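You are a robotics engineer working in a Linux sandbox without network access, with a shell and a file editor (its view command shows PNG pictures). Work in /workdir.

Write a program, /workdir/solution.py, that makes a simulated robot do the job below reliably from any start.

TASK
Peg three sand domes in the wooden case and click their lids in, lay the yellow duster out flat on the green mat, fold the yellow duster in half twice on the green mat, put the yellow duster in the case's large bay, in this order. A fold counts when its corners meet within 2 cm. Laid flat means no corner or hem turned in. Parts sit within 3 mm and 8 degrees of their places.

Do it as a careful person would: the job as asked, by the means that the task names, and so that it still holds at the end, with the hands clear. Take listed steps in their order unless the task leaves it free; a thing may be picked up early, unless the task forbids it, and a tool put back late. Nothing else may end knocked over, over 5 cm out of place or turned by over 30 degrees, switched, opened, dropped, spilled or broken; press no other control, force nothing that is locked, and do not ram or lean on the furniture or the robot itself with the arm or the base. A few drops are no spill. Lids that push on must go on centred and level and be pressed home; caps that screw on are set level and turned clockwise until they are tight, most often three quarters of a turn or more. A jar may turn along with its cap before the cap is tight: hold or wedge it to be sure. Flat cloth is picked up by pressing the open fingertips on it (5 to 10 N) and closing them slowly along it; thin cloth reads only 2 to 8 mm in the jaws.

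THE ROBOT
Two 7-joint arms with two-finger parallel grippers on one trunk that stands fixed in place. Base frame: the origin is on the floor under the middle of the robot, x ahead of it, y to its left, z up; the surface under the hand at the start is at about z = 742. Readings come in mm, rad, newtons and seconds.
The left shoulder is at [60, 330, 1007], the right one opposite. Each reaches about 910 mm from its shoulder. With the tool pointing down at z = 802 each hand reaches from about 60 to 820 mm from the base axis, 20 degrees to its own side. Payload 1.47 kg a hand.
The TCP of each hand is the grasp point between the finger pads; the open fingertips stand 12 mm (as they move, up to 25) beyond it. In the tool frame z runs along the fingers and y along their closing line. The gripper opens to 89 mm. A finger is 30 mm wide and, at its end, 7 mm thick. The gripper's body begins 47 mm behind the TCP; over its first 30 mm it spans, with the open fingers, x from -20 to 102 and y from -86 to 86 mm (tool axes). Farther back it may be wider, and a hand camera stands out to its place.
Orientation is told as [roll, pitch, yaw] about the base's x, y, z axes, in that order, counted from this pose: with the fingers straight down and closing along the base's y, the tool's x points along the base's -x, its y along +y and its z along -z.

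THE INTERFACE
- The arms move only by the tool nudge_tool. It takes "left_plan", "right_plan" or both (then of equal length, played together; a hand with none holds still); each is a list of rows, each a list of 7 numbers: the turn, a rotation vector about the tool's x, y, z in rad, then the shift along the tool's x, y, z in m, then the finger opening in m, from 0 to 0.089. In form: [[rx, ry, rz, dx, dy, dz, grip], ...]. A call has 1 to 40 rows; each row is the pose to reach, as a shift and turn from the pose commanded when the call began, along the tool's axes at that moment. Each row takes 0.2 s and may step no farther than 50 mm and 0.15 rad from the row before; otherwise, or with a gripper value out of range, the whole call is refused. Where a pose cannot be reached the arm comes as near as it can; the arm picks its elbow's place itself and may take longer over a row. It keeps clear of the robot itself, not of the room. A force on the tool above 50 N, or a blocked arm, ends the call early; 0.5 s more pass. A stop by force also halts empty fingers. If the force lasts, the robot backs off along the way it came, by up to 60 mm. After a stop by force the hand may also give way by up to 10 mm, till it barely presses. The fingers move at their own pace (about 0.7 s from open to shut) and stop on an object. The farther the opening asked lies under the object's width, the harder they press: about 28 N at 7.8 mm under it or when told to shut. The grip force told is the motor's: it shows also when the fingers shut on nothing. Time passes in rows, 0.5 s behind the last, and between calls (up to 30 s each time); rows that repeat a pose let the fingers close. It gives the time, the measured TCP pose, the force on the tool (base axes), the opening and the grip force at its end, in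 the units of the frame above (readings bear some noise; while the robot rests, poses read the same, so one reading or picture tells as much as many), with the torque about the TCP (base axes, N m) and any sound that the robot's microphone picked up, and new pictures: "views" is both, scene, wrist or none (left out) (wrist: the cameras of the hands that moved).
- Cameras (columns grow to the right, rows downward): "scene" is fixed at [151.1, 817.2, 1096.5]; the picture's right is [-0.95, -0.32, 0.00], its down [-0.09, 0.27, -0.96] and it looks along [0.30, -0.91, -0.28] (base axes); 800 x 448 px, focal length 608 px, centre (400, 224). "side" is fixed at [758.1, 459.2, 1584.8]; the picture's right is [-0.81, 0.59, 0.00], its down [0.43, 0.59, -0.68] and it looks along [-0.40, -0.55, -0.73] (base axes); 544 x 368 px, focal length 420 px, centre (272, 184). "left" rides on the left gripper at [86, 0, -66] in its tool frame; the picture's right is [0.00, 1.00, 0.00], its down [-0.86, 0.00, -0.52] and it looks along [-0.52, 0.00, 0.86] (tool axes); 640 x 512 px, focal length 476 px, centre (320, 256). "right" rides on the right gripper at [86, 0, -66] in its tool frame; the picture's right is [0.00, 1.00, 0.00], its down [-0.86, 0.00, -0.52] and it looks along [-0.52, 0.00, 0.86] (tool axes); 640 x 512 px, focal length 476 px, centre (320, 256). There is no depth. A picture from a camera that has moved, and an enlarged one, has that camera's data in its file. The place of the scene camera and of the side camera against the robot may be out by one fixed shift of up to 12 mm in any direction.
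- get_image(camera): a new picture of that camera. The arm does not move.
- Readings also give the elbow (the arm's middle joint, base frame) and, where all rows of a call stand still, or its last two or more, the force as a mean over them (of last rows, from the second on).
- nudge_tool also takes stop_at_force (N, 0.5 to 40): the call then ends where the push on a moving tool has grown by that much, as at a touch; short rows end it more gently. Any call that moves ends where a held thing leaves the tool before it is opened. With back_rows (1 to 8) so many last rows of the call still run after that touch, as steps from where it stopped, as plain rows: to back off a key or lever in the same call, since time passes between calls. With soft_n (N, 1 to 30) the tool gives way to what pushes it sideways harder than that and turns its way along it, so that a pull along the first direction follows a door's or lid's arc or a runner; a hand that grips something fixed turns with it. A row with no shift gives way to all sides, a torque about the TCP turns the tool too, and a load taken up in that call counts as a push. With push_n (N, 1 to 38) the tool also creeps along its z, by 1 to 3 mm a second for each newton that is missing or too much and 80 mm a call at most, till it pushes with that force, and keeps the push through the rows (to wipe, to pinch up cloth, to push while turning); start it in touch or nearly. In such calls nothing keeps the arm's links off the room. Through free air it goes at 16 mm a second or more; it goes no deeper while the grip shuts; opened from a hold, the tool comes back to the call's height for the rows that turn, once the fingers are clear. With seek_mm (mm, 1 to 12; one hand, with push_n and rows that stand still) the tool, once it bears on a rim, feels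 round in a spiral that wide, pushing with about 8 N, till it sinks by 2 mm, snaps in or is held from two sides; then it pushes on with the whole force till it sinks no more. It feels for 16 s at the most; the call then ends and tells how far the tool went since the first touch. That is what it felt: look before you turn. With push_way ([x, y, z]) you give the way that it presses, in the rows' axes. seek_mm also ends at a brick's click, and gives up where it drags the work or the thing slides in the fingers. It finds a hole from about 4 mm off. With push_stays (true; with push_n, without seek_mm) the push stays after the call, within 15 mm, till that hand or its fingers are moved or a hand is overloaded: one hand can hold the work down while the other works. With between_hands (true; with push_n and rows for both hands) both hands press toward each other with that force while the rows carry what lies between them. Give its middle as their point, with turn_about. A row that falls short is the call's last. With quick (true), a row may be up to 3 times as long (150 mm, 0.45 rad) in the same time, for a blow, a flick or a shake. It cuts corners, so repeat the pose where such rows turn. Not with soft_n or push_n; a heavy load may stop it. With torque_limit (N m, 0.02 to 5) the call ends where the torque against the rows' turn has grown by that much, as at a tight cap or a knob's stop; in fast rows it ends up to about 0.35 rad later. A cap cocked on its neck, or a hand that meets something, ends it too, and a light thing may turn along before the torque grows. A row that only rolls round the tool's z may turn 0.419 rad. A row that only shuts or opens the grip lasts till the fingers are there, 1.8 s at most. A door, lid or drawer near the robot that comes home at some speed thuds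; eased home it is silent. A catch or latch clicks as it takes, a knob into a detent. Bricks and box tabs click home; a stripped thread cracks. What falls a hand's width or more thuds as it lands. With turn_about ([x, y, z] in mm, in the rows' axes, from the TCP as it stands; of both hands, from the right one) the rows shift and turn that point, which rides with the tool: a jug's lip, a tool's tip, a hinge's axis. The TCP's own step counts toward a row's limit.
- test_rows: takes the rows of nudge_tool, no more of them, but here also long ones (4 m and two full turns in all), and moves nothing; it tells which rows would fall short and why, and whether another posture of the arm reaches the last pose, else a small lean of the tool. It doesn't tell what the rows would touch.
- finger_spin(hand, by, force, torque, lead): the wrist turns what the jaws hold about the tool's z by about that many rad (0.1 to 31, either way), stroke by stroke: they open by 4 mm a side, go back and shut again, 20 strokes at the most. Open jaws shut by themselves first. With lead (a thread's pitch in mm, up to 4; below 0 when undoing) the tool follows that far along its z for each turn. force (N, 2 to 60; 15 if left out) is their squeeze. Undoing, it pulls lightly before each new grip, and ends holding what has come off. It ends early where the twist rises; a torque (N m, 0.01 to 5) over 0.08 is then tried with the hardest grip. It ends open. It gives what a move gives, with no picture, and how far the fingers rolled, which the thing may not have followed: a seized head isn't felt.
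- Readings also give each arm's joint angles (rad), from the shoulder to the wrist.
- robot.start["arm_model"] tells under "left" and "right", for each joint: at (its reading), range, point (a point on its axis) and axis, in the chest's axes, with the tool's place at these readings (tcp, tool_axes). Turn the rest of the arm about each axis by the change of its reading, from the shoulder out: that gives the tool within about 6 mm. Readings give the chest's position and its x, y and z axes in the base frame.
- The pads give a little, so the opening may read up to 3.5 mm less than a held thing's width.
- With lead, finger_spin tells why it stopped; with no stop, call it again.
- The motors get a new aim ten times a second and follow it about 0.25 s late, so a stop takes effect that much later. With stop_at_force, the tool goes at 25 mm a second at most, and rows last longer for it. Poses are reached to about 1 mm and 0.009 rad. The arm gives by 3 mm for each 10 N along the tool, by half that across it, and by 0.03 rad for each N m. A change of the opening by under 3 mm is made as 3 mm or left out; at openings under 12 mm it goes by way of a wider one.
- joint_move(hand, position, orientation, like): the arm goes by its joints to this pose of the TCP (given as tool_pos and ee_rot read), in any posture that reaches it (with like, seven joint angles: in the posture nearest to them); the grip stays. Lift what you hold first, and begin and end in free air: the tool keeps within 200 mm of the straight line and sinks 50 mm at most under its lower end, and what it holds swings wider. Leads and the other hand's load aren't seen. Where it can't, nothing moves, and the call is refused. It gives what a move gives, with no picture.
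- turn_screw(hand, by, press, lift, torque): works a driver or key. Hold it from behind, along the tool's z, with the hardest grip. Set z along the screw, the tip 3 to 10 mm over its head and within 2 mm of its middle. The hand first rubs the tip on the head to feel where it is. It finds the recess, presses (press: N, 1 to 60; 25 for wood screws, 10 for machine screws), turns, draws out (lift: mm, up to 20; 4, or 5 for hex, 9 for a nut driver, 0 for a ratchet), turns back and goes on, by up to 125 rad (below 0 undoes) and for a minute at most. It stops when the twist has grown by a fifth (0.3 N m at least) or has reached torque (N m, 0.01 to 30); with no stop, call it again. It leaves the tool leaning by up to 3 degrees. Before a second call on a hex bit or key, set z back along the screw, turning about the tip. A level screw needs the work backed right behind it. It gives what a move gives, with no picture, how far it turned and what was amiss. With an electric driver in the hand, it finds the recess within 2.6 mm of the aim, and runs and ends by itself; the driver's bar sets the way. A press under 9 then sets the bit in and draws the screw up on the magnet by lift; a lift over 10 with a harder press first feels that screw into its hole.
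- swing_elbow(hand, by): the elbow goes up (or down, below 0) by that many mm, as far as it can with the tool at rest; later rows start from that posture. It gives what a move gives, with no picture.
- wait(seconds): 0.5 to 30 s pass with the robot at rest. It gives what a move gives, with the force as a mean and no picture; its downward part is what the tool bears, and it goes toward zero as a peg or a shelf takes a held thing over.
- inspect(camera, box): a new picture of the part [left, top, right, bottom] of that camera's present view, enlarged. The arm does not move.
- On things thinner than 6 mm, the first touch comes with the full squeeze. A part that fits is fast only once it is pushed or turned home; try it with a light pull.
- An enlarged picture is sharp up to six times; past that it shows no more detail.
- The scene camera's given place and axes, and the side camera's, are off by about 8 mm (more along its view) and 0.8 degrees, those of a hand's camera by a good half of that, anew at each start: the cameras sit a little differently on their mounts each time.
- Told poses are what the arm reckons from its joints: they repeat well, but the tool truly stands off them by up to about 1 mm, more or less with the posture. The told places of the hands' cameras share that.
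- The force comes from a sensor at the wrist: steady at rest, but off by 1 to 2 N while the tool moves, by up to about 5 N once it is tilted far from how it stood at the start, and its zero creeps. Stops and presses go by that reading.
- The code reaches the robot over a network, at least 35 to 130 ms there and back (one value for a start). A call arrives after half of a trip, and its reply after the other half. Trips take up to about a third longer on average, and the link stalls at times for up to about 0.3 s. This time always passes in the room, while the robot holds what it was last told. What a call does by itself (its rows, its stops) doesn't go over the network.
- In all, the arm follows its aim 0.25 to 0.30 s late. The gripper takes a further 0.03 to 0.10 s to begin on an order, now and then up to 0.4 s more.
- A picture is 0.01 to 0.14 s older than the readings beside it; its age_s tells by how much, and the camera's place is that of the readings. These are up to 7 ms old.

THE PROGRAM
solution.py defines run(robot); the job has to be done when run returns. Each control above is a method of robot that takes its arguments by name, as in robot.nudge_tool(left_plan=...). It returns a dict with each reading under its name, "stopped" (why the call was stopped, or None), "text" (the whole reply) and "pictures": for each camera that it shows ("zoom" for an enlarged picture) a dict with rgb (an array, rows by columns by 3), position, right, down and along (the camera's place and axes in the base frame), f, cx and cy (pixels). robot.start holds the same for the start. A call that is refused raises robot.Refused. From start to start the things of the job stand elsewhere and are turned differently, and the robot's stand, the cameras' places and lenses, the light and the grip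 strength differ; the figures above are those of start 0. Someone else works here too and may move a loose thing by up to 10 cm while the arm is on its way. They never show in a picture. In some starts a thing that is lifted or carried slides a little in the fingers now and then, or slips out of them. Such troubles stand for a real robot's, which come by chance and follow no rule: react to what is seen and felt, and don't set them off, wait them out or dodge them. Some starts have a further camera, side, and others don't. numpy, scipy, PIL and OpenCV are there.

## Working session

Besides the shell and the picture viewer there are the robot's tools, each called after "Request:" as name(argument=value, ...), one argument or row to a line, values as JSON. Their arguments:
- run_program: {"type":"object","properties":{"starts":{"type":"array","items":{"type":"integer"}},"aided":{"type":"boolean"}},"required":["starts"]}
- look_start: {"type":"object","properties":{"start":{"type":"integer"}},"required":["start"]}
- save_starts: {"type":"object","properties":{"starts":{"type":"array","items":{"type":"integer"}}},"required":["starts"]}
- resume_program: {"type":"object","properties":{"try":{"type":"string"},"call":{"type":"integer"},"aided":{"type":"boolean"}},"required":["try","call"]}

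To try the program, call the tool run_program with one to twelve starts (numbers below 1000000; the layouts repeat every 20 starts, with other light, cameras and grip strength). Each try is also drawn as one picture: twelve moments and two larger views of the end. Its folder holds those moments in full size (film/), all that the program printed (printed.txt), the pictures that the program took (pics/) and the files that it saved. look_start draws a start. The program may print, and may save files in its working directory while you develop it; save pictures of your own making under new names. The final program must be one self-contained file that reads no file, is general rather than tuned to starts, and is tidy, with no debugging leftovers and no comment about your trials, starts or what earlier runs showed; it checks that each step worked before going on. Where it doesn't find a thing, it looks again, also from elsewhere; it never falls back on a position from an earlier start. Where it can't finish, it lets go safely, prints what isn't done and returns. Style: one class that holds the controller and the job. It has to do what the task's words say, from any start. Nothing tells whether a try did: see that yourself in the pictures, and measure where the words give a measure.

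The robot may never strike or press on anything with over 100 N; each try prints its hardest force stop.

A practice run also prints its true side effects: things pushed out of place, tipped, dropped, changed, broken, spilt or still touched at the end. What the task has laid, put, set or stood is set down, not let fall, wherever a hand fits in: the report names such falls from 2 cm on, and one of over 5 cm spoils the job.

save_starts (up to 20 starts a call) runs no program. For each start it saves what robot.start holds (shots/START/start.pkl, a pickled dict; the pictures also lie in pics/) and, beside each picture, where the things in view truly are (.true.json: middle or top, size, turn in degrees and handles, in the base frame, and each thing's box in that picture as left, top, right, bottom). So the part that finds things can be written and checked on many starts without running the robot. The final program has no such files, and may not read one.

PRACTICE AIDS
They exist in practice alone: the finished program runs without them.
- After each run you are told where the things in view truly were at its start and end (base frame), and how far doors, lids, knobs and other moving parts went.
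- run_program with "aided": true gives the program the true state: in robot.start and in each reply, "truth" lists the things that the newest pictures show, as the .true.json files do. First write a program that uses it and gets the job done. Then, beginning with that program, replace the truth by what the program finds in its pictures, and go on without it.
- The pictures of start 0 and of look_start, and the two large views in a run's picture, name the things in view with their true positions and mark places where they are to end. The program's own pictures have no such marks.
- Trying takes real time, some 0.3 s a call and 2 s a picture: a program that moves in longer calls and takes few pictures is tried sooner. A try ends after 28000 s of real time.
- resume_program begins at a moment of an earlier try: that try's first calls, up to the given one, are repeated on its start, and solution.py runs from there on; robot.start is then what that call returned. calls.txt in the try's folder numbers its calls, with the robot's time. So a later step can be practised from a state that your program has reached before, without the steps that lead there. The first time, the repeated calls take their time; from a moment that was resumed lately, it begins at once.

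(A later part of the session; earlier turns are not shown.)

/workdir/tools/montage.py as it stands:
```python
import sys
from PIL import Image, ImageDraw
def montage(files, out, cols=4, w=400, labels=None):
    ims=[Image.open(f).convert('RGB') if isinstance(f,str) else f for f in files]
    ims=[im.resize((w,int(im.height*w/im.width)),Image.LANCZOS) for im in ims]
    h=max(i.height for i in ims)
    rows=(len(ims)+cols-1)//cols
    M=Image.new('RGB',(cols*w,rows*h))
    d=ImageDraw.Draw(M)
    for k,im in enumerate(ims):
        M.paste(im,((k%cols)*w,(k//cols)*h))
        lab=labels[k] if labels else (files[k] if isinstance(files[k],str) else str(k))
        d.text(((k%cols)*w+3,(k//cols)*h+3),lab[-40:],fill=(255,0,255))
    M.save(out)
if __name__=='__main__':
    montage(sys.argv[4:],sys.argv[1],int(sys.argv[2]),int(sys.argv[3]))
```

```bash
cd /workdir && for s in 44 48 59; do echo "=== $s"; tail -n 22 runs/043_start$s/log.txt | sed -e 's/\.0\b//g' -e "s/'//g" | cut -c1-260; done; ls runs/043_start44 runs/043_start44/film; cat src/z_debug.py
```

```text
=== 44
 357.5 FOLDED fold1 [330. 156.] over [[9, 6], [-0, 1]] wavy 12 blunt [3, 2, 1, 12] skew 4
 357.5 GAPS fold1 [[-173, 6, 1], [-155, 4, 3], [163, -4, 3], [164, -6, 1]] near [18, 18, 2, 2] max 337
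 357.5 stance cost 0.01 gap 69 [[-6.5, -0.05, -0.35], [-3.04, 0.05, 0.45]]
 357.5 stance cost 0.00 gap 59 [[-5.71, 0, -0.7], [-3.83, 0, 0.7]]
 357.5 stance cost 0.00 gap 50 [[-4.93, 0, -0.9], [-4.61, 0, 0.9]]
 357.5 stance cost 0.00 gap 55 [[-3.99, 0, -0.9], [-5.56, 0, 0.9]]
 357.5 stance cost 0.13 gap 53 [[-3.99, 0.3, -0.75], [-5.56, 0, 0.9]]
 357.5 stance cost 0.46 gap 46 [[-3.99, 0.5, -0.5], [-5.56, -0.05, 0.85]]
 360.9 astride left [-6.91 -0.06  0.05] 0
 365.1 corner left 20 66 [ 376. -181.] [ 376. -181.]
 368.6 press l [378.7, -190, 762.3] o[-6.91, -0.06, 0.04] F[-1, 0.7, 6.9] w66.9 ff1
 372.1 shut l [385.8, -196.9, 767.6] o[-6.9, -0.06, 0.04] F[-0.5, 1.1, 4.6] w1.6 ff25.1
 373.1 lifted l [385.9, -197.2, 791] o[-6.9, -0.06, 0.05] F[-0.3, 0.3, 0.2] w1.6 ff25.6
 373.1   TRUE pinched [[386, -198, 34], [402, -187, 22], [705, -186, 3], [707, -187, 1]]
 373.1 astride right [-2.42 -0.06 -0.05] 0
 373.1 way 0.4 30
 376.8 PIC p29_astride_right
 376.8 corner right 20 66 [ 368. -325.] [ 359. -331.]
 379.6 press r [363.8, -326.3, 762.4] o[-2.42, -0.06, -0.05] F[-2.5, -1.5, 9.4] w66.9 ff1.9
 381.2 STOPPED stopped in row 6 (right hand): the force on the tool passed its limit at 50 N (the readings are from after the stop); the commanded pose is now the measured one []
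 381.2 TROUBLE! stopped in row 6 (right hand): the force on the tool passed its limit at 50 N (the readings are from after the stop); the commanded pose is now the measured one
 384.8 DONE False
=== 48
 495.4 FOLDED fold1 [312. 165.] over [[3, 5], [3, -1]] wavy 9 blunt [7, 11, 4, 2] skew 4
 495.4 GAPS fold1 [[-118, 4, 3], [126, -8, 4], [154, -6, 2], [-162, 10, 7]] near [46, 27, 27, 46] max 316
 495.4 stance cost 0.04 gap 66 [[-6.51, 0.1, -0.3], [-3.05, 0.05, 0.45]]
 495.4 stance cost 0.00 gap 61 [[-5.72, 0, -0.7], [-3.84, 0, 0.7]]
 495.4 stance cost 0.01 gap 50 [[-4.94, -0.1, -0.9], [-4.62, 0.1, 0.8]]
 495.4 stance cost 0.02 gap 54 [[-3.99, -0.1, -0.9], [-5.56, 0.05, 0.75]]
 495.4 stance cost 0.05 gap 56 [[-3.99, 0.1, -0.9], [-5.56, 0.2, 0.8]]
 495.4 stance cost 0.10 gap 56 [[-3.99, 0.15, -0.95], [-5.56, 0.15, 0.75]]
 498.6 astride left [-6.76 -0.07  0.04] 0
 502.9 corner left 20 66 [421. -94.] [423. -95.]
 505.7 press l [424.2, -105.7, 763.1] o[-6.76, -0.06, 0.02] F[-1.4, -0.3, 6.1] w67.2 ff2
 509.3 shut l [432, -113.3, 769] o[-6.75, -0.07, 0.03] F[-1.7, 0.6, 5.7] w1.5 ff27.9
 510.3 lifted l [431.4, -112.3, 791.8] o[-6.75, -0.07, 0.04] F[-0.4, 0, 0.3] w1.5 ff27.4
 510.3   TRUE pinched [[483, -109, 32], [710, -115, 4], [737, -114, 2], [463, -128, 28]]
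 510.3 astride right [-2.42 -0.06 -0.05] 0
 510.3 way 0.3 32
 513.7 PIC p31_astride_right
 513.7 corner right 20 66 [ 409. -255.] [ 407. -247.]
 516.5 press r [411.7, -242.6, 762.6] o[-2.42, -0.06, -0.05] F[-3.3, -2.1, 9.5] w66.3 ff1.6
 518.2 STOPPED stopped in row 6 (right hand): the force on the tool passed its limit at 50 N (the readings are from after the stop); the commanded pose is now the measured one []
 518.2 TROUBLE! stopped in row 6 (right hand): the force on the tool passed its limit at 50 N (the readings are from after the stop); the commanded pose is now the measured one
 521.6 DONE False
=== 59
 392.9 FOLDED fold1 [312. 165.] over [[5, 3], [1, 2]] wavy 4 blunt [5, 3, 1, 5] skew 2
 392.9 GAPS fold1 [[-140, -1, 3], [144, -10, 12], [154, -6, 2], [-158, 16, 11]] near [25, 14, 14, 25] max 312
 392.9 stance cost 0.01 gap 79 [[-6.54, -0.05, -0.35], [-3.08, 0.05, 0.45]]
 392.9 stance cost 0.00 gap 69 [[-5.75, -0.1, -0.7], [-3.87, 0.1, 0.7]]
 392.9 stance cost 0.00 gap 60 [[-4.97, -0.1, -0.9], [-4.65, 0.1, 0.9]]
 392.9 stance cost 0.00 gap 63 [[-4.02, -0.1, -0.9], [-5.6, 0.05, 0.85]]
 392.9 stance cost 0.06 gap 63 [[-4.02, 0.15, -0.85], [-5.6, 0.15, 0.85]]
 392.9 stance cost 0.17 gap 61 [[-4.02, 0.2, -0.8], [-5.6, 0.1, 0.8]]
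 396 astride left [-6.91 -0.06  0.05] 0
 400.3 corner left 20 66 [ 373. -174.] [ 375. -176.]
 404.4 press l [376.2, -185.5, 762.8] o[-6.91, -0.06, 0.04] F[-0.9, -0.3, 7.4] w66.4 ff1.1
 408.6 shut l [383.9, -192.6, 768.3] o[-6.9, -0.06, 0.04] F[0.1, 1.2, 5.3] w2.4 ff24.9
 409.6 lifted l [383.3, -192.3, 790.4] o[-6.91, -0.07, 0.04] F[0.5, -0.2, -0.5] w2.4 ff24.7
 409.6   TRUE pinched [[404, -200, 28], [670, -201, 12], [679, -197, 2], [379, -189, 38]]
 409.6 astride right [-2.45 -0.06 -0.05] 0
 409.6 way 0.2 31
 413 PIC p27_astride_right
 413 corner right 20 66 [ 357. -339.] [ 350. -325.]
 416.8 press r [356.6, -320.6, 763.4] o[-2.45, -0.06, -0.05] F[-2.5, -0.2, 13.7] w62.7 ff3.7
 418.3 STOPPED stopped in row 5 (right hand): the force on the tool passed its limit at 50 N (the readings are from after the stop); the commanded pose is now the measured one []
 418.3 TROUBLE! stopped in row 5 (right hand): the force on the tool passed its limit at 50 N (the readings are from after the stop); the commanded pose is now the measured one
 421.6 DONE False
runs/043_start44:
calls.txt
film
film.png
log.txt
p01_A_left.json
p01_A_left.png
p02_A_right.json
p02_A_right.png
p03_B_left.json
p03_B_left.png
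p04_B_right.json
p04_B_right.png
p05_C_left.json
p05_C_left.png
p06_C_right.json
p06_C_right.png
p07_C_left.json
p07_C_left.png
p08_C_right.json
p08_C_right.png
p09_over_left.json
p09_over_left.png
p10_top_right.json
p10_top_right.png
p11_top_right.json
p11_top_right.png
p12_top_right.json
p12_top_right.png
p13_top_right.json
p13_top_right.png
p14_top_right.json
p14_top_right.png
p15_top_right.json
p15_top_right.png
p16_top_right.json
p16_top_right.png
p17_top_right.json
p17_top_right.png
p18_top_right.json
p18_top_right.png
p19_top_right.json
p19_top_right.png
p20_top_right.json
p20_top_right.png
p21_top_right.json
p21_top_right.png
p22_top_right.json
p22_top_right.png
p23_top_right.json
p23_top_right.png
p24_corner_left.json
p24_corner_left.png
p25_corner_right.json
p25_corner_right.png
p26_fold1_right.json
p26_fold1_right.png
p27_astride_left.json
p27_astride_left.png
p28_pinched_left.json
p28_pinched_left.png
p29_astride_right.json
p29_astride_right.png
pics
printed.txt
solution.py
track.txt

runs/043_start44/film:
00_0s.png
01_21s.png
02_49s.png
03_65s.png
04_95s.png
05_120s.png
06_156s.png
07_186s.png
08_232s.png
09_276s.png
10_344s.png
11_389s.png
    def log(self, *a, **k):
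        print('%6.1f' % self.reply["t"], *a, flush=True, **k)
    def notes(self):
        return [l[:100] for l in self.reply['text'].split('\n') if not l.startswith(('hardest', 'left_', 'right_', 'chest', 't:', 'truth', 'stops so', 'hardest', 'left joints', 'right joints', 'stopped in'))]
    def say(self, tag, hands):
        self.log(tag, ' | '.join('%s %s o%s F%s w%s ff%s' % (h[0], self.read(h, 'tool_pos').tolist(), np.round(self.attitude[h], 2).tolist(), self.read(h, 'wrist_force').tolist(), self.read(h, 'width'), self.read(h, 'finger_force')) for h in hands), *self.notes())
    def watch(self):
        r = self.reply
        with open('track.txt', 'a') as f:
            f.write(json.dumps({k: (np.asarray(v).tolist() if k != 'text' else [l for l in v.split('\n') if not l.startswith(('left_', 'right_', 'chest', 't:', 'truth'))]) for k, v in r.items() if k not in ('pictures', 'truth')}) + '\n')
        if r['stopped'] and 'as much as was asked' not in r['stopped']: self.log('STOPPED', r['stopped'], self.notes())
    def keep(self, pic, name):
        self.shots += 1
        name = 'p%02d_%s' % (self.shots, name)
        Image.fromarray(np.asarray(pic['rgb'])).save(name + '.png')
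        d = {k: np.asarray(v).tolist() for k, v in pic.items() if k not in ('rgb', 'soft')}; d['truth'] = self.truth; d['t'] = self.reply['t']
        if name.endswith('_right'): self.log('PIC', name)
        json.dump(d, open(name + '.json', 'w'))
    def thing(self, name):
        found = [t for t in self.truth or [] if t['name'] == name]
        return found[0] if found else None
    def cloth_truth(self):
        d = self.thing('yellow duster')
        if d:
            c = np.array(d['own_corners'])
            self.log('  TRUE corners', np.round(c).astype(int).tolist(), 'open', d['lies_open'], 'top', d['top_z'], 'dist', [int(norm(c[i] - c[j])) for i, j in ((0, 1), (1, 2), (2, 3), (3, 0), (0, 2), (1, 3))])


    def tell(self, tag, part):
        near = [t for t in self.truth or [] if t['name'].endswith(part.solid.kind)]
        t = min(near, key=lambda t: norm(t['centre'] - part.centre)) if near else None
        self.log(tag, part.solid.kind, np.round(part.centre, 1), 'tilt %.1f az %.2f match %.2f score %.0f' % (np.degrees(part.tilt), bearing(part.axis), part.match, part.score), 'true %s %s' % (t['centre'], t['tilt']) if t and tag[:3] in ('top', 'bot') else '')

    def show(self, name):
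        shape = self.find_duster(name); q = self.square_of(shape)
        self.log('SHAPE', name, 'area', round(shape.area), q and ('sides', np.round(q.sides).tolist(), 'wavy', round(q.wavy), 'blunt', np.round(q.blunt).tolist(), 'skew', round(q.skew)))
        return q

    def setup(self, name):
        s = self.STATES[name]
        self.mounts = dict(zip(HANDS, np.array(s['cal']).reshape(2, 6)))
        self.mat, self.near_x, self.case = np.array(s['mat']), s['near'], np.array(s['case'])
        self.wall, self.left_y = self.mat[1] - 30, self.case[1] - 170

    def peek(self, aim, half, name, camera='scene'):
        if not hasattr(self, 'fixed'):
            self.fixed = {k: np.array(v) for k, v in self.robot.get_image(camera=camera)['pictures'][camera].items() if k in ('position', 'right', 'down', 'along', 'f', 'cx', 'cy')}
        c = project(self.fixed, aim); size = np.array([1.5, 1]) * half * self.fixed['f'] / norm(aim - self.fixed['position'])
        c = np.clip(c, size, np.array([800, 448]) - size)
        told = self.robot.inspect(camera=camera, box=[int(v) for v in (*(c - size), *(c + size))])['pictures']['zoom']
        self.shots += 1
        Image.fromarray(np.asarray(told['rgb'])).save('p%02d_%s.png' % (self.shots, name))

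    def true_corners(self, tag, name=None):
        self.picture('right', name)
        if name: self.picture('left', name)
        c = np.array(self.thing('yellow duster')['own_corners'])
        self.log('  TRUE', tag, np.round(c - UP * TABLE).astype(int).tolist())
        return c

    def gaps(self, tag):
        d = self.thing('yellow duster')
        if d:
            c = np.array(d['own_corners']); dist = norm(c[:, None] - c)
            self.log('GAPS', tag, np.round(c - [*c[:, :2].mean(0), TABLE]).astype(int).tolist(), 'near', np.round(np.sort(dist, 1)[:, 1]).tolist(), 'max %.0f' % dist.max())

    def fold_test(self, square, stage=0):
        if stage < 1:
            self.first_fold(square)
            square = self.show('fold1'); self.gaps('fold1')
        if stage < 2:
            self.second_fold(square)
        elif stage < 3:
            self.smooth(self.hem_of(square, np.array([1.0, 0])), 'left', TABLE)
        square = self.show('fold2'); self.gaps('fold2')
        self.zoom('right', at(square.centre, TABLE), 110, 'zoom2')
        if self.mode['one']:
            self.stow_by_one(square)
        else:
            self.slide(square, np.array([self.near_x + 90, self.left_y - 85]))
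            square = self.show('slid'); self.gaps('slid')
            self.stow(square)
        self.travel({'left': (*self.view_pose('left', at(self.case[:2] + [37, 0], TABLE), 400, -1.5 * np.pi), 89), 'right': self.rest_pose('right')}, 860)
        self.picture('left', 'bay'); self.gaps('bay')

    def brief(self, s):
        return s and 'cost %.2f gap %.0f %s' % (s.cost, s.gap, [np.round(a, 2).tolist() for a in s.attitudes.values()])
```

```bash
cd /workdir && cat src/c_vision.py src/d_0survey.py; cat tools/seq.py tools/state.py src/x_full.py src/x_run.py
```

```text
    # ------------------------------------------------------------------ pictures

    def picture(self, hand, name=None, box=None):
        """A picture of a hand's camera, or an enlarged part of it, with the camera's true place."""
        if box is None:
            reply = self.robot.get_image(camera=hand)
            self.truth = reply.get('truth', self.truth)  #dbg
            told = reply['pictures'][hand]
        else:
            told = self.robot.inspect(camera=hand, box=box)['pictures']['zoom']
        pic = {k: np.array(told[k], float) for k in ('position', 'right', 'down', 'along', 'f')}
        pic.update(rgb=np.asarray(told['rgb']), cx=told['cx'] - 0.5, cy=told['cy'] - 0.5, hand=hand)
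        if box is None:
            self.lenses[hand] = pic['f'], pic['cx'], pic['cy'], *pic['rgb'].shape[1::-1]
        pic = self.mounted(pic, self.mounts[hand])
        if name: self.keep(pic, name + '_' + hand)  #dbg
        return pic

    def zoom(self, hand, aim, half, name=None):
        """An enlarged picture of all that lies within half of aim."""
        f, cx, cy, width, height = self.lenses[hand]
        x, y, z = (aim - self.read(hand, 'tool_pos')) @ self.tool_axes(hand) - CAMERA
        down, along = -x * np.cos(CAMERA_TILT) - z * np.sin(CAMERA_TILT), z * np.cos(CAMERA_TILT) - x * np.sin(CAMERA_TILT)
        size = np.minimum(np.array([1.25, 1]) * half * f / along, [width / 2, height / 2])
        middle = np.clip([cx + f * y / along, cy + f * down / along], size, [width, height] - size)
        return self.picture(hand, name, [int(v) for v in (*(middle - size), *(middle + size))])

    @staticmethod
    def mounted(pic, error):
        """The picture with its camera shifted (mm) and turned (mrad) along the camera's own axes."""
        axes = np.stack([pic['right'], pic['down'], pic['along']], 1)
        right, down, along = (axes @ Rotation.from_rotvec(error[3:] / 1000).as_matrix()).T
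        return dict(pic, position=pic['position'] + axes @ error[:3], right=right, down=down, along=along)

    @staticmethod
    def tints(pic, blur=1.0):
        """How much redder and bluer than the mat each pixel is, and its log brightness against the mat's."""
        log = np.log(cv2.GaussianBlur(pic['rgb'].astype(np.float32), (0, 0), blur) + 3)
        red, blue = log[..., 0] - log[..., 1], log[..., 2] - log[..., 1]
        lit = log[..., 1] > np.log(35)
        mat = lit & (red < np.percentile(red[lit], 4) + 0.12)
        return red - np.median(red[mat]), blue - np.median(blue[mat]), log[..., 1] - np.median(log[..., 1][mat])

    def duster_mask(self, pic):
        red, blue, _ = self.tints(pic)
        yellow = ((blue < -0.33) & (red > 0.25) & (red < 0.62 - 0.08 * blue)).astype(np.uint8)
        count, labels = cv2.connectedComponents(cv2.morphologyEx(yellow, cv2.MORPH_OPEN, np.ones((6, 6), np.uint8)))
        deep = np.bincount(labels[(blue < -0.65) & (labels > 0)], minlength=count)
        if deep.max() < 300:
            return None
        mask = (labels == deep.argmax()).astype(np.uint8)
        rim = yellow | ((blue < -0.08) & (red > 0.42) & (red < 0.6))
        for _ in range(7):
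            mask = cv2.dilate(mask, np.ones((3, 3), np.uint8)) & rim
        return cv2.morphologyEx(mask, cv2.MORPH_CLOSE, np.ones((3, 3), np.uint8))

    def duster_shape(self, pic, z=TABLE + 2):
        """The duster's outline seen from above, in steps of 2 mm anticlockwise, with its tips."""
        mask = self.duster_mask(pic)
        if mask is None:
            return None
        pixels = max(cv2.findContours(mask, cv2.RETR_EXTERNAL, cv2.CHAIN_APPROX_NONE)[0], key=cv2.contourArea)[:, 0]
        points = on_plane(pic, pixels, z)[:, :2]
        points = sum(np.roll(points, k, 0) for k in (-1, 0, 1)) / 3
        area = cv2.contourArea(points.astype(np.float32), True)
        ring = np.r_[points, points[:1]][::1 if area > 0 else -1]
        run = np.r_[0, np.cumsum(norm(np.diff(ring, axis=0)))]
        line = np.stack([np.interp(np.arange(0, run[-1] - 1, 2.0), run, ring[:, k]) for k in (0, 1)], 1)
        cut = ~self.in_view(pic, pixels)
        return SimpleNamespace(line=line, area=abs(area), centre=line.mean(0), tips=self.tips(line),
                               cut=points[cut].mean(0) if cut.sum() > 3 else None)

    @staticmethod
    def in_view(pic, pixels):
        """Which pixels of a hand camera lie clear of the picture's border and of the open fingers."""
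        height, width = pic['rgb'].shape[:2]
        u, v = pixels[..., 0], pixels[..., 1]
        x, y = abs(u - pic['cx']) / pic['f'], (v - pic['cy']) / pic['f']
        return (u > 1) & (v > 1) & (u < width - 2) & (v < height - 2) & ~((y > 0.225) & (x > np.maximum(0.46 - 0.35 * (y - 0.225), 0.39)))

    @staticmethod
    def tips(line):
        """The outline's sharp bends, each with its two straight edges and how well it passes for a real corner."""
        count = len(line)
        before, after = np.roll(line, 14, 0) - line, np.roll(line, -14, 0) - line
        angles = np.arctan2(cross(after, before), (before * after).sum(1)) % (2 * np.pi)
        least = np.min([np.roll(angles, k) for k in range(-8, 9)], 0)
        found = []
        for i in np.flatnonzero((angles < 2.4) & (angles <= least)):
            edges = []
            for way in (1, -1):
                points = line[(i + way * np.arange(3, min(170, count // 2))) % count]
                n = 8
                while n < len(points) and abs(cross(points[:n] - points[0], unit(points[n] - points[0]))).max() < 2.5 + 0.02 * n:
                    n += 1
                near = points[:max(8, min(n - 4, 35))]
                along = np.linalg.svd(near - near.mean(0))[2][0]
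                edges.append(SimpleNamespace(through=near.mean(0), length=2.0 * n + 4, points=points,
                                             along=along * np.sign(along @ (near[-1] - near[0]))))
            a, b = edges
            angle = np.arctan2(cross(a.along, b.along), a.along @ b.along) % (2 * np.pi)
            corner = line[i]
            if abs(angle - np.pi / 2) < 0.7:
                corner = a.through + a.along * cross(b.through - a.through, b.along) / cross(a.along, b.along)
            blunt = norm(line - corner).min()
            real = (np.exp(-((angle - np.pi / 2) / 0.22) ** 2 - (max(blunt - 3, 0) / 4) ** 2)
                    * min(1, min(a.length, b.length) / 60))
            found.append(SimpleNamespace(index=i, point=line[i], corner=corner, angle=angles[i], edges=edges, real=real,
                                         blunt=blunt, inward=unit(unit(before[i]) + unit(after[i]))))
        return found

    def square_of(self, shape):
        """The four-sided figure that the outline follows: its corners, and how far the outline leaves it."""
        corners = cv2.boxPoints(cv2.minAreaRect(shape.line.astype(np.float32))).astype(float)
        corners = corners[::1 if cross(corners[1] - corners[0], corners[2] - corners[1]) > 0 else -1]
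        for _ in range(2):
            along = unit(np.roll(corners, -1, 0) - corners)
            inside = cross(along, shape.line[:, None] - corners)
            sides = []
            for k in range(4):
                points = shape.line[abs(inside).argmin(1) == k]
                if len(points) < 20:
                    return None
                x = cv2.fitLine(points.astype(np.float32), cv2.DIST_HUBER, 0, 0.01, 0.01)[:, 0].astype(float)
                sides.append((x[2:], x[:2]))
            if any(abs(cross(sides[k - 1][1], sides[k][1])) < 0.5 for k in range(4)):
                return None
            corners = np.array([p + u * cross(q - p, v) / cross(u, v) for (p, u), (q, v) in zip(sides, np.roll(sides, 1, 0))])
        inside = cross(unit(np.roll(corners, -1, 0) - corners), shape.line[:, None] - corners)
        return SimpleNamespace(line=shape.line, corners=corners, centre=corners.mean(0), sides=norm(np.roll(corners, -1, 0) - corners),
                               wavy=abs(inside).min(1).max(), blunt=norm(shape.line[:, None] - corners).min(0),
                               skew=abs(norm(corners[0] - corners[2]) - norm(corners[1] - corners[3])))


    # ------------------------------------------------------------------ finding the things

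    def mat_mask(self, pic):
        red, blue, light = self.tints(pic, 2.0)
        return ((abs(red) < 0.15) & (abs(blue) < 0.15) & (light > -0.8)).astype(np.uint8)

    def grid_pixels(self, pic):
        """Pixels on the lines of the mat's grid."""
        mat = cv2.erode(self.mat_mask(pic), np.ones((11, 11), np.uint8)) > 0
        smooth = cv2.GaussianBlur(np.log(pic['rgb'].astype(np.float32).mean(2) + 3), (0, 0), 1.5)
        xx, yy, xy = (cv2.Sobel(smooth, -1, *d) for d in ((2, 0), (0, 2), (1, 1)))
        ridge = np.hypot((xx - yy) / 2, xy) - (xx + yy) / 2
        pixels = np.argwhere(mat & (ridge > np.percentile(ridge[mat], 96)))[:, ::-1]
        return pixels[np.linspace(0, len(pixels) - 1, 1500).astype(int)]

    def calibrate(self, pics):
        """Finds how the cameras sit on the hands: all pictures must show one and the same square grid on the mat."""
        pixels = [self.grid_pixels(pic) for pic in pics]

        def on_mat(x):
            errors = dict(zip(HANDS, x[:12].reshape(2, 6)))
            return [on_plane(self.mounted(pic, errors[pic['hand']]), uv, TABLE) for pic, uv in zip(pics, pixels)]

        def off_grid(x):
            return wrap(local(np.concatenate(on_mat(x)), grid + x[12:] * [1, 1, 0.001]), GRID)

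        def wave(angle):
            return np.exp(2j * np.pi / GRID * local(first, np.r_[first.mean(0)[:2], angle])).mean(0)

        x = np.zeros(15)
        first = on_mat(x)[0]
        angle = max(np.arange(-0.8, 0.8, 0.01), key=lambda a: abs(wave(a)).sum())
        grid = np.r_[placed(np.angle(wave(angle)) * GRID / 2 / np.pi, np.r_[first.mean(0)[:2], angle]), angle]
        for gate in (14, 8, 4, 2.5, 2):
            off = abs(off_grid(x))
            on_line = (off < gate) & (off[:, ::-1] > gate)
            x = least_squares(lambda x: np.r_[off_grid(x)[on_line] / 2, x[:12] / np.tile(np.repeat([3, 5], 3), 2)], x,
                              loss='soft_l1', max_nfev=5).x
        self.log('CAL', np.round(x, 1).tolist(), np.round(np.median(abs(off_grid(x)).min(1).reshape(-1, 1500), 1), 2))  #dbg
        self.mounts = dict(zip(HANDS, x[:12].reshape(2, 6)))

    def plan_view(self, pic, layers, z, cell):
        """The places of a grid of cells at height z, and layers of a picture at these places (zero where unseen)."""
        middle = on_plane(pic, [pic['cx'], pic['cy']], z)
        steps = np.arange(-0.85, 0.85, cell / norm(middle - pic['position'])) * norm(middle - pic['position'])
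        places = middle + np.stack(np.meshgrid(steps, steps, [0], indexing='ij'), -1)[:, :, 0]
        pixels = project(pic, places).astype(np.float32)
        seen = self.in_view(pic, pixels)
        return places, np.stack([cv2.remap(layer.astype(np.float32), pixels, None, cv2.INTER_LINEAR) * seen for layer in layers], -1)

    def mat_corner(self, pics):
        """The near right corner of as much of the mat as the pictures show."""
        seen = []
        for pic in pics:
            mat = cv2.morphologyEx(self.mat_mask(pic), cv2.MORPH_OPEN, np.ones((15, 15), np.uint8))
            labels = cv2.connectedComponents(mat)[1]
            seen.append(on_plane(pic, np.argwhere(labels == np.bincount(labels[labels > 0]).argmax())[::7, ::-1], TABLE))
        return np.percentile(np.concatenate(seen)[:, :2], 0.02, axis=0)

    def find_box(self, pic, half, top, pattern, turn):
        """The pose of the box whose pattern (weights of wood and of maroon at its own places) fits the picture best,
        and how well it fits. The box is taken to lie beside the case, once that is known."""
        red, blue, _ = self.tints(pic)
        wood = (abs(red - 0.62) < 0.22) & (blue > -0.42)
        places, layers = self.plan_view(pic, [1.0 * wood - self.mat_mask(pic), red > 0.84], top - 4, 4.0)
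        if half is BOARD_HALF:
            layers[(abs(local(places, self.case)) < CASE_HALF + 10).all(-1)] = 0
        steps = np.arange(-55, 56) * 4.0
        around, best = np.stack(np.meshgrid(steps, steps, indexing='ij'), -1), (-1, None)
        for angle in np.arange(-turn / 2, turn / 2, 0.06):
            weights = np.stack(pattern(local(around, np.array([0, 0, angle]))), -1).astype(np.float32)
            scores = sum(cv2.filter2D(layers[..., k], -1, weights[..., k], borderType=cv2.BORDER_CONSTANT) for k in (0, 1))
            score = scores.max() / (abs(weights[..., 0]).sum() + np.maximum(weights[..., 1], 0).sum())
            if score > best[0]:
                best = score, np.r_[places.reshape(-1, 3)[scores.argmax(), :2], angle]
        return self.refine_box(pic, half, top, best[1]), best[0]

    def refine_box(self, pic, half, top, pose):
        """Draws the outline of a box that stands on the mat onto the picture's edges."""
        ways = np.repeat([[1, 0], [0, 1], [-1, 0], [0, -1]], 40, 0)
        points = (ways + ways[:, ::-1] * np.tile(np.linspace(-0.93, 0.93, 40), 4)[:, None]) * half
        mat = self.mat_mask(pic)
        for reach in (4, 3, 2, 1.5, 1, 1):
            xy, out = placed(points, pose), placed(ways, pose) - pose[:2]
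            facing = ((pic['position'][:2] - xy) * out).sum(1) > 0
            edge = np.c_[xy, np.where(facing, TABLE, top)]
            along = project(pic, edge + np.cross(UP, np.c_[out, 0 * facing])) - project(pic, edge)
            pixels, normals = project(pic, edge), unit(along) @ [[0, 1], [-1, 0]]
            scale = ((project(pic, edge + np.c_[out, 0 * facing]) - pixels) * normals).sum(1)
            off, weight = self.nearest_edges(pic, pixels, normals, reach * abs(scale).mean(), 1.0)
            beyond = (pixels + normals * (scale * 9)[:, None]).astype(np.float32)
            weight = weight * self.in_view(pic, pixels) * cv2.remap(mat, beyond[None], None, cv2.INTER_NEAREST)[0]
            rows = np.r_[np.c_[out, cross(xy - pose[:2], out), off / scale] * weight[:, None], np.diag([0.3, 0.3, 30, 0])]
            pose = pose + np.linalg.lstsq(rows[:, :3], rows[:, 3], rcond=None)[0]
        return pose

    def find_case(self, pic):
        def pattern(xy):
            body, near = ((abs(xy) < CASE_HALF + margin).all(-1) for margin in (0, 25))
            bay = (abs(xy - [PEG_OFFSET, 0]) < [PEG_BAY_HALF, BAY_HALF]).all(-1)
            return 1.0 * (body & ~bay) - (near & ~body), 4.0 * bay - 1.0 * (near & ~bay)

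        return self.find_box(pic, CASE_HALF, CASE_TOP, pattern, 2 * np.pi)

    def find_board(self, pic):
        def pattern(xy):
            body, near = ((abs(xy) < BOARD_HALF + margin).all(-1) for margin in (0, 30))
            return 2.0 * body - near, 0.0 * body

        return self.find_box(pic, BOARD_HALF, BOARD_TOP, pattern, np.pi)

    def spots_of(self, pic, layer, z, inner, outer, least):
        """The places on the mat round which a layer is higher at the inner radius than at the outer, on most sides;
        the strongest first."""
        places, view = self.plan_view(pic, [layer, np.ones_like(layer)], z, 1.0)
        view = cv2.GaussianBlur(view, (0, 0), 1.8)
        inside, around = (np.stack([np.roll(view, np.round(r * heading(a)).astype(int), (0, 1)) for a in np.arange(12) * np.pi / 6])
                          for r in (inner, outer))
        steps = np.sort((inside[..., 0] - around[..., 0]) * around[..., 1], 0)
        scores = steps[1:5].mean(0) * (places[..., 0] > self.mat[0] + 8)
        found = []
        while scores.max() > least:
            found.append(places.reshape(-1, 3)[scores.argmax()])
            scores[norm(places - found[-1]) < 1.2 * outer] = 0
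        return found

    def free_places(self, pic, room):
        """Places with so much bare mat all round them."""
        places, mat = self.plan_view(pic, [self.mat_mask(pic)], TABLE, 5.0)
        return places[5 * cv2.distanceTransform((mat[..., 0] > 0.5).astype(np.uint8), cv2.DIST_L2, 3) > room]

    def survey(self):
        """Looks at the mat from far and near with both hands, for the cameras' true places and the room to work in."""
        aims = {'left': at([430, 210], TABLE), 'right': at([490, -200], TABLE)}
        for h in HANDS:
            self.posture(h, *self.view_pose(h, aims[h], 560, -1.5 * np.pi))
        self.shift(HANDS, 0, grip=89)
        pics = [self.picture(h, 'A') for h in HANDS]
        self.mat = self.mat_corner(pics)
        self.case = self.find_case(pics[0])[0]
        self.travel({'left': (*self.view_pose('left', at(self.case[:2] + [0, 230], TABLE), 380, -np.pi), 89),
                     'right': (*self.view_pose('right', at([500, self.case[1] - 500], TABLE), 450, -np.pi), 89)})
        pics += [self.picture(h, 'B') for h in HANDS]
        self.mat = self.mat_corner(pics)
        self.wall = self.mat[1] - 30
        self.near_x = max(self.mat[0] + 25, 330 + 0.5 * max(0, self.wall + 620))
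        self.left_y = self.case[1] - 170
        for h, aside in zip(HANDS, (280, -300)):
            free = np.concatenate([self.free_places(pic, 60) for pic in pics if pic['hand'] == h])
            if len(free):
                aims[h] = free[norm(free[:, :2] - [520, self.case[1] + aside]).argmin()]
        for turn in (1.4, -1.4):
            self.travel({h: (*self.view_pose(h, aims[h], far, self.easy_yaw(h, aims[h]) + turn, CAMERA_TILT), 89)
                         for h, far in zip(HANDS, (190, 240))})
            pics += [self.picture(h, 'C') for h in HANDS]
        self.calibrate(pics)
        self.log('mat', np.round(self.mat), 'near', self.near_x)  #dbg

    def look_over(self, attempt=0):
        """Finds the case and the board from above, and the likely places of loose domes and lids.
        Later attempts look from elsewhere."""
        aside = np.array([0, 90]) + (attempt > 0) * 90 * heading(2.4 * attempt)
        for _ in range(3):
            pose = self.view_pose('left', at(self.case[:2] + aside, TABLE), 540, -1.5 * np.pi)
            self.travel({'left': (*pose, 89), 'right': self.rest_pose('right')}, 860)
            self.tidy_arm('left')
            pic = self.picture('left', 'over')
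            case, score = self.find_case(pic)
            if score > 0.6:
                break
            aside = np.array([0, 0]) if aside.any() else self.random.uniform(-150, 150, 2)
            self.case = case if score > 0.35 else self.case
        else:
            raise Trouble('the case is not to be seen')
        self.case = case
        board, score = self.find_board(pic)
        self.board = board if score > 0.45 else None
        self.free = self.free_places(pic, 50)
        red, blue, light = self.tints(pic)
        pale = (np.clip(blue / 0.35 + 0.85, 0, 1) * (light > 0.1) * (abs(red - 0.48) < 0.23)).astype(np.float32)
        domes = self.spots_of(pic, light + np.maximum(red - 0.4, 0) < -1.15, TABLE + 24, 14, 33, 0.2)
        lids = self.spots_of(pic, cv2.morphologyEx(pale, cv2.MORPH_OPEN, np.ones((3, 3))), TABLE + 10, 3, 11, 0.18)
        pegs = [self.peg(k) for k in range(3)]
        lids = [p for p in lids if all(norm(np.cross(p - d, unit(d - pic['position']))) > 24 for d in domes)
                and all(norm(p - peg) > 17 for peg in pegs)]
        domes = [p for p in domes if all(norm(p - peg) > 30 for peg, has in zip(pegs, self.pegged) if has)]
        self.loose = {'dome': domes, 'lid': lids}
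        self.log('OVER case', np.round(self.case, 2).tolist(), 'board', np.round(board, 2).tolist(), {k: [np.round(p[:2]).astype(int).tolist() for p in v] for k, v in self.loose.items()})  #dbg

    def peg(self, k):
        return at(placed([PEG_OFFSET, PEG_ROW[k]], self.case), PEG_TOP)
import sys,glob,json,re; sys.path[:0]=['/workdir','/workdir/tools']
from solution import *; from util import load; from montage import montage
def ortho(pic,centre,S,size):
    n=int(size*S); k=(np.arange(n)-n/2)/S
    g=np.stack(np.meshgrid(centre[1]-k, centre[0]-k),-1)
    P=np.dstack([g[...,1],g[...,0],np.full(g.shape[:2],744.)]); uv=project(pic,P).astype(np.float32)
    to=lambda p:(int(n/2+S*(centre[1]-p[1])),int(n/2+S*(centre[0]-p[0])))
    return cv2.remap(pic['rgb'],uv[...,0],uv[...,1],cv2.INTER_LINEAR),to
def rounds(d):
    L=[json.loads(l) for l in open(d+'/track.txt')]; out=[]
    for f in sorted(glob.glob(d+'/p*_right.png')):
        j=json.load(open(f[:-3]+'json')); out.append(dict(f=f,t=j.get('t'),truth=[x for x in j.get('truth') or [] if x['name']=='yellow duster'],pin=[],tag=''))
    k=-1
    for l in open(d+'/log.txt'):
        w=l.split()
        if len(w)<2: continue
        if w[1]=='PIC' or (out[0]['t'] is None and w[1] in('ROUND','look')): k+=1
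        if w[1]=='ROUND': out[k]['tag']=w[3]
        if w[1]=='DO': out[k]['tag']+='>'+' '.join(w[2:])[:18]
        if w[1] in('press','shut') and k>=0:
            for m in re.finditer(r'([lr]) (\[[^\]]*\]) o(\[[^\]]*\]) F(\[[^\]]*\]) w([0-9.]+) ff([0-9.]+)',l):
                if w[1]=='press': out[k]['pin'].append(dict(h=m[1],p=np.array(eval(m[2])),o=np.array(eval(m[3])),g=float(m[5]),w=0))
                else: [q for q in out[k]['pin'] if q['h']==m[1]][-1]['w']=float(m[5])
    return out
def draw(r,px,size=480):
    pic=load(r['f']); m=Job.duster_mask(Job.__new__(Job),pic)
    if m is None: c=on_plane(pic,np.array([320,256.]),744)
    else:
        q=on_plane(pic,np.argwhere(m)[::20,::-1],744); c=(q.min(0)+q.max(0))/2
    im,to=ortho(pic,c,px/size,size)
    for t in r['truth']:
        for i,p in enumerate(t['own_corners']):
            cv2.circle(im,to(p),2,(0,0,255),-1); cv2.putText(im,'ABCD'[i],(to(p)[0]+3,to(p)[1]-3),0,0.45,(255,255,255),1)
    for e in r['pin']:
        R=axes_of(e['o']); tip=e['p']+R@FINGERTIP
        for s in(1,-1): cv2.line(im,*[to(tip+R[:,0]*a+R[:,1]*s*(e['g']/2+3)) for a in(15,-15)],(255,0,0),2)
        cv2.putText(im,'%.1f'%e['w'],(to(tip)[0]-10,to(tip)[1]+28),0,0.4,(255,120,120),1)
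    return Image.fromarray(im)
if __name__=='__main__':
  n=int(sys.argv[1]); ims=[];labs=[]
  for d in sys.argv[2:]:
    d,_,sl=d.partition(':'); R=[r for r in rounds(d) if '_top_' in r['f']]
    if sl: R=R[slice(*[int(x) if x else None for x in sl.split(':')])]
    for i in range(len(R)):
        if i<len(R):
            r=R[i]; ims.append(draw(r,min(1900//n,480))); labs.append('%s %s %s %s'%(d.split('start')[1],r['f'].split('/')[-1][:3],r['tag'],[t['lies_open'] for t in r['truth']]))
        else: ims.append(Image.new('RGB',ims[-1].size)); labs.append('')
  montage(ims,'/workdir/tmp/a.png',n,ims[0].size[0],labs)
"""state.py run-dirs... : writes src/y_state.py with what survey found in these tries"""
import sys, re, json, pickle, numpy as np
S = {}
for d in sys.argv[1:]:
    log = open(d + '/log.txt').read()
    cal = json.loads(re.search(r'CAL (\[.*?\])', log).group(1))
    m = re.search(r'mat \[\s*(\S+)\s+(\S+?)\s*\] near (\S+)', log)
    case = json.loads(re.findall(r'OVER case (\[.*?\])', log)[-1])
    first = json.loads(open(d + '/track.txt').readline())
    S[d.split('/')[-1]] = dict(cal=cal[:12], mat=[float(m.group(1)), float(m.group(2))], near=float(m.group(3)), case=case)
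st = pickle.load(open('shots/0/start.pkl', 'rb'))
open('src/y_state.py', 'w').write('    STATES = %r\n    MODEL = %r\n' % (S, json.loads(json.dumps(st['arm_model'], default=lambda a: np.asarray(a).tolist()))))

    MODE = dict(parts=12, film=False, rounds=18, over=2, attempts=1)

    def test(self):
        self.mode = dict(self.MODE)
        self.survey()
        self.look_over()
        self.log('DONE', self.put_duster_away())
        self.travel({h: self.rest_pose(h) for h in HANDS}, 860)


def run(robot):
    import traceback, io, contextlib
    if 'arm_model' not in robot.start:
        print('no model', list(robot.start)); robot.start['arm_model'] = Job.MODEL
    job = Job(robot)
    with open('log.txt', 'w') as f, contextlib.redirect_stdout(f):
        try:
            job.test()
        except Exception:
            print(traceback.format_exc())
    print('real %.0f' % (time.time() - job.t0))
```

```bash
cd /workdir && tail -n 6 runs/043_start44/track.txt | cut -c1-1100; tail -n 14 runs/043_start44/calls.txt | cut -c1-250; grep -E "astride|corner (left|right)|way |press|shut|lifted|TRUE pinched" runs/043_start5[08]/log.txt | tail -n 60 | sed -e 's/\.0\b//g' -e 's/runs.043_start//' -e 's/.log.txt//' | cut -c1-150 | grep -E "^50" | tail -n 26
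```

```text
{"stopped": null, "text": ["right joints allow a turn about the tool's z of: [3.491, -2.443]"], "t": 379.6, "left_tool_pos": [380.8, -189.5, 790.4], "left_ee_rot": [-0.122, -0.262, -0.605], "left_wrist_force": [-0.3, 0.1, 0.0], "left_mean force": [-0.22, 0.14, 0.03], "left_wrist_torque": [0.01, -0.08, -0.01], "left_width": 1.6, "left_finger_force": 25.6, "left_joint angles": [0.515, 0.632, 0.52, 1.904, -0.618, 0.452, -2.328], "left_elbow": [229.9, 204.1, 1216.8], "right_tool_pos": [363.8, -326.3, 762.4], "right_ee_rot": [-0.002, -0.079, -2.422], "right_wrist_force": [-2.5, -1.5, 9.4], "right_mean force": [-1.71, -0.87, 6.18], "right_wrist_torque": [0.06, -0.05, -0.01], "right_width": 66.9, "right_finger_force": 1.9, "right_joint angles": [0.365, -0.035, -0.344, 2.787, -0.138, 0.452, -0.572], "right_elbow": [103.0, -333.1, 1302.0], "right joints allow a turn about the tool's z of": [3.491, -2.443], "chest position": [-0.1, 0.1, 1007.2], "chest axes": [[1.0, 0.0, 0.0002], [0.0, 1.0, -0.0001], [-0.0002, 0.0001, 1.0]]}
{"stopped": "stopped in row 6 (right hand): the force on the tool passed its limit at 50 N (the readings are from after the stop); the commanded pose is now the measured one", "text": ["right joints allow a turn about the tool's z of: [3.491, -2.443]", "stops so far: 1, the hardest at 50 N", "stopped in row 6 (right hand): the force on the tool passed its limit at 50 N (the readings are from after the stop); the commanded pose is now the measured one"], "t": 381.2, "left_tool_pos": [381.0, -189.5, 790.3], "left_ee_rot": [-0.122, -0.262, -0.605], "left_wrist_force": [-0.2, 0.3, 0.2], "left_wrist_torque": [-0.02, -0.04, -0.02], "left_width": 1.6, "left_finger_force": 25.2, "left_joint angles": [0.515, 0.632, 0.52, 1.904, -0.618, 0.452, -2.328], "left_elbow":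 [229.9, 204.1, 1216.8], "right_tool_pos": [369.0, -322.9, 768.2], "right_ee_rot": [0.0, -0.075, -2.419], "right_wrist_force": [0.9, -0.2, 1.2], "right_wrist_torque": [0.0, 0.03, -0.01], "right_width": 10.9, "right_finger_force": 0.2, "right_joint angles": [0.368, -0.045, -0.337, 2.773, -0.14, 0.473, -0.564], "right_elbow": [100.1, 
{"stopped": null, "text": ["left joints allow a turn about the tool's z of: [0.698, -6.283]", "stops so far: 1, the hardest at 50 N"], "t": 382.4, "left_tool_pos": [383.8, -196.0, 791.9], "left_ee_rot": [-0.002, 0.005, -0.621], "left_wrist_force": [0.1, 0.2, 0.1], "left_wrist_torque": [-0.03, 0.0, -0.02], "left_width": 1.6, "left_finger_force": 25.3, "left_joint angles": [0.583, 0.792, 0.567, 1.539, -0.483, 0.956, -2.464], "left_elbow": [245.1, 174.9, 1181.0], "right_tool_pos": [368.8, -322.7, 768.2], "right_ee_rot": [0.002, -0.075, -2.419], "right_wrist_force": [0.3, 0.6, 1.1], "right_wrist_torque": [-0.01, 0.03, 0.0], "right_width": 10.9, "right_finger_force": 0.2, "right_joint angles": [0.368, -0.045, -0.337, 2.773, -0.141, 0.473, -0.562], "right_elbow": [100.1, -332.9, 1302.0], "left joints allow a turn about the tool's z of": [0.698, -6.283], "chest position": [-0.0, 0.0, 1007.2], "chest axes": [[1.0, 0.0, 0.0], [0.0, 1.0, 0.0], [0.0, 0.0, 1.0]], "stops so far": "1, the hardest at 50 N"}
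{"stopped": null, "text": ["left joints allow a turn about the tool's z of: [0.698, -6.283]", "stops so far: 1, the hardest at 50 N"], "t": 383.6, "left_tool_pos": [383.9, -196.1, 791.9], "left_ee_rot": [-0.002, 0.005, -0.621], "left_wrist_force": [0.0, 0.1, -0.2], "left_mean force": [-0.14, 0.17, 0.07], "left_wrist_torque": [-0.02, -0.01, -0.01], "left_width": 29.6, "left_finger_force": 0.1, "left_joint angles": [0.583, 0.792, 0.567, 1.539, -0.483, 0.956, -2.464], "left_elbow": [245.1, 174.9, 1181.0], "right_tool_pos": [368.8, -322.7, 768.2], "right_ee_rot": [0.002, -0.075, -2.419], "right_wrist_force": [0.1, 0.2, 0.3], "right_mean force": [0.16, 0.09, 0.41], "right_wrist_torque": [-0.03, 0.02, 0.0], "right_width": 10.9, "right_finger_force": 0.0, "right_joint angles": [0.368, -0.045, -0.337, 2.773, -0.141, 0.473, -0.562], "right_elbow": [100.1, -332.9, 1302.0], "left joints allow a turn about the tool's z of": [0.698, -6.283], "chest position": [-0.0, 0.0, 1007.2], "chest axes": [[1.0, 0.0, 0.0], [0.0, 1.0, 0.0], [0.0, 0.0, 1.0]], "stops so far": "1, the hardest at 50 N"}
{"stopped": null, "text": ["left joints allow a turn about the tool's z of: [0.698, -6.109]", "stops so far: 1, the hardest at 50 N"], "t": 384.8, "left_tool_pos": [384.8, -195.6, 836.8], "left_ee_rot": [-0.002, 0.005, -0.621], "left_wrist_force": [-0.2, 0.2, 0.1], "left_wrist_torque": [-0.02, -0.04, -0.01], "left_width": 29.6, "left_finger_force": 0.0, "left_joint angles": [0.564, 0.726, 0.6, 1.517, -0.447, 1.042, -2.487], "left_elbow": [236.0, 183.8, 1197.0], "right_tool_pos": [368.8, -322.8, 768.3], "right_ee_rot": [0.0, -0.077, -2.419], "right_wrist_force": [0.2, 0.1, 0.2], "right_wrist_torque": [-0.02, 0.02, -0.01], "right_width": 10.9, "right_finger_force": 0.0, "right_joint angles": [0.368, -0.045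, -0.337, 2.773, -0.141, 0.475, -0.562], "right_elbow": [100.1, -332.9, 1302.0], "left joints allow a turn about the tool's z of": [0.698, -6.109], "chest position": [-0.0, 0.0, 1007.2], "chest axes": [[1.0, 0.0, 0.0], [0.0, 1.0, 0.0], [0.0, 0.0, 1.0]], "stops so far": "1, the hardest at 50 N"}
{"stopped": null, "text": ["left joints allow a turn about the tool's z of: [2.967, -3.142]", "right joints allow a turn about the tool's z of: [2.967, -3.142]", "stops so far: 1, the hardest at 50 N"], "t": 389.3, "left_tool_pos": [483.6, 340.8, 1040.3], "left_ee_rot": [0.003, -0.005, -3.115], "left_wrist_force": [-0.2, 0.0, 0.3], "left_wrist_torque": [-0.01, -0.05, -0.02], "left_width": 88.3, "left_finger_force": 0.0, "left_joint angles": [-0.169, -0.185, 0.129, 2.026, 0.028, 1.306, -0.023], "left_elbow": [59.2, 323.3, 1305.0], "right_tool_pos": [480.3, -348.0, 1039.8], "right_ee_rot": [0.004, -0.002, 3.098], "right_wrist_force": [-0.1, -0.2, -0.2], "right_wrist_torque": [0.02, -0.02, -0.01], "right_width": 88.8, "right_finger_force": 0.0, "right_joint angles": [0.234, -0.202, -0.25, 2.039, -0.056, 1.302, 0.047], "right_elbow": [53.9, -345.0, 1304.1], "left joints allow a turn about the tool's z of": [2.967, -3.142], "right joints allow a turn about the tool's z of": [2.967, -3.142], "chest position": [-0.0, 0.0, 1007.2], "chest axes": [[1.0, 0.0001, 0.0], [-0.0001, 1.0, 0.0], [0.0
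200 372.1 s nudge_tool
201 373.1 s nudge_tool
202 373.2 s get_image
203 373.3 s inspect
204 375.0 s nudge_tool
205 376.8 s nudge_tool
206 376.9 s get_image
207 378.2 s nudge_tool
208 379.6 s nudge_tool
209 381.2 s nudge_tool
210 382.4 s nudge_tool
211 383.6 s nudge_tool
212 384.8 s nudge_tool
213 389.3 s nudge_tool
50: 378.1 corner left 26 76 [538. -23.] [538. -30.]
50: 381.7 press l [530.4, -39.7, 759.3] o[-2.35, 0.06, 0.05] F[-0.6, 0.2, 8] w77.1 ff2.9
50: 385.5 shut l [520.5, -47.8, 767.9] o[-2.35, 0.06, 0.05] F[0.7, 1.8, 4.2] w3.6 ff27.9
50: 386.5 lifted l [519.5, -48.2, 791.2] o[-2.35, 0.06, 0.05] F[0.1, -0.6, 0.1] w3.6 ff28
50: 386.5   TRUE pinched [[523, -45, 40], [525, -43, 42], [522, -47, 52], [526, -43, 24]]
50: 386.5 astride right [-3.92  0.06 -0.06] 0
50: 386.5 way 0.1 37
50: 390 PIC p33_astride_right
50: 390 corner right 26 76 [ 539. -200.] [ 542. -192.]
50: 393.7 press r [534.8, -182, 758.7] o[-3.92, 0.06, -0.05] F[-2.3, 1.3, 7.9] w78.9 ff3.1
50: 397.5 shut r [524.3, -172.9, 767.3] o[-3.93, 0.05, -0.05] F[1.3, 0, 2.9] w2.7 ff28.3
50: 398.6 lifted r [523, -173.6, 791.1] o[-3.93, 0.05, -0.05] F[-0.1, 0.1, -0.1] w2.7 ff27.7
50: 398.6   TRUE pinched [[524, -43, 39], [527, -42, 41], [524, -44, 52], [527, -43, 23]]
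```

```bash
cd /workdir && python3 tools/montage.py tmp/a.png 3 620 runs/043_start44/p28_pinched_left.png runs/043_start44/p29_astride_right.png runs/043_start44/film/11_389s.png runs/043_start48/p30_pinched_left.png runs/043_start48/p31_astride_right.png runs/043_start59/p27_astride_right.png; ls runs/043_start48 | tail -n 12
```

```text
p28_fold1_right.json
p28_fold1_right.png
p29_astride_left.json
p29_astride_left.png
p30_pinched_left.json
p30_pinched_left.png
p31_astride_right.json
p31_astride_right.png
pics
printed.txt
solution.py
track.txt
```

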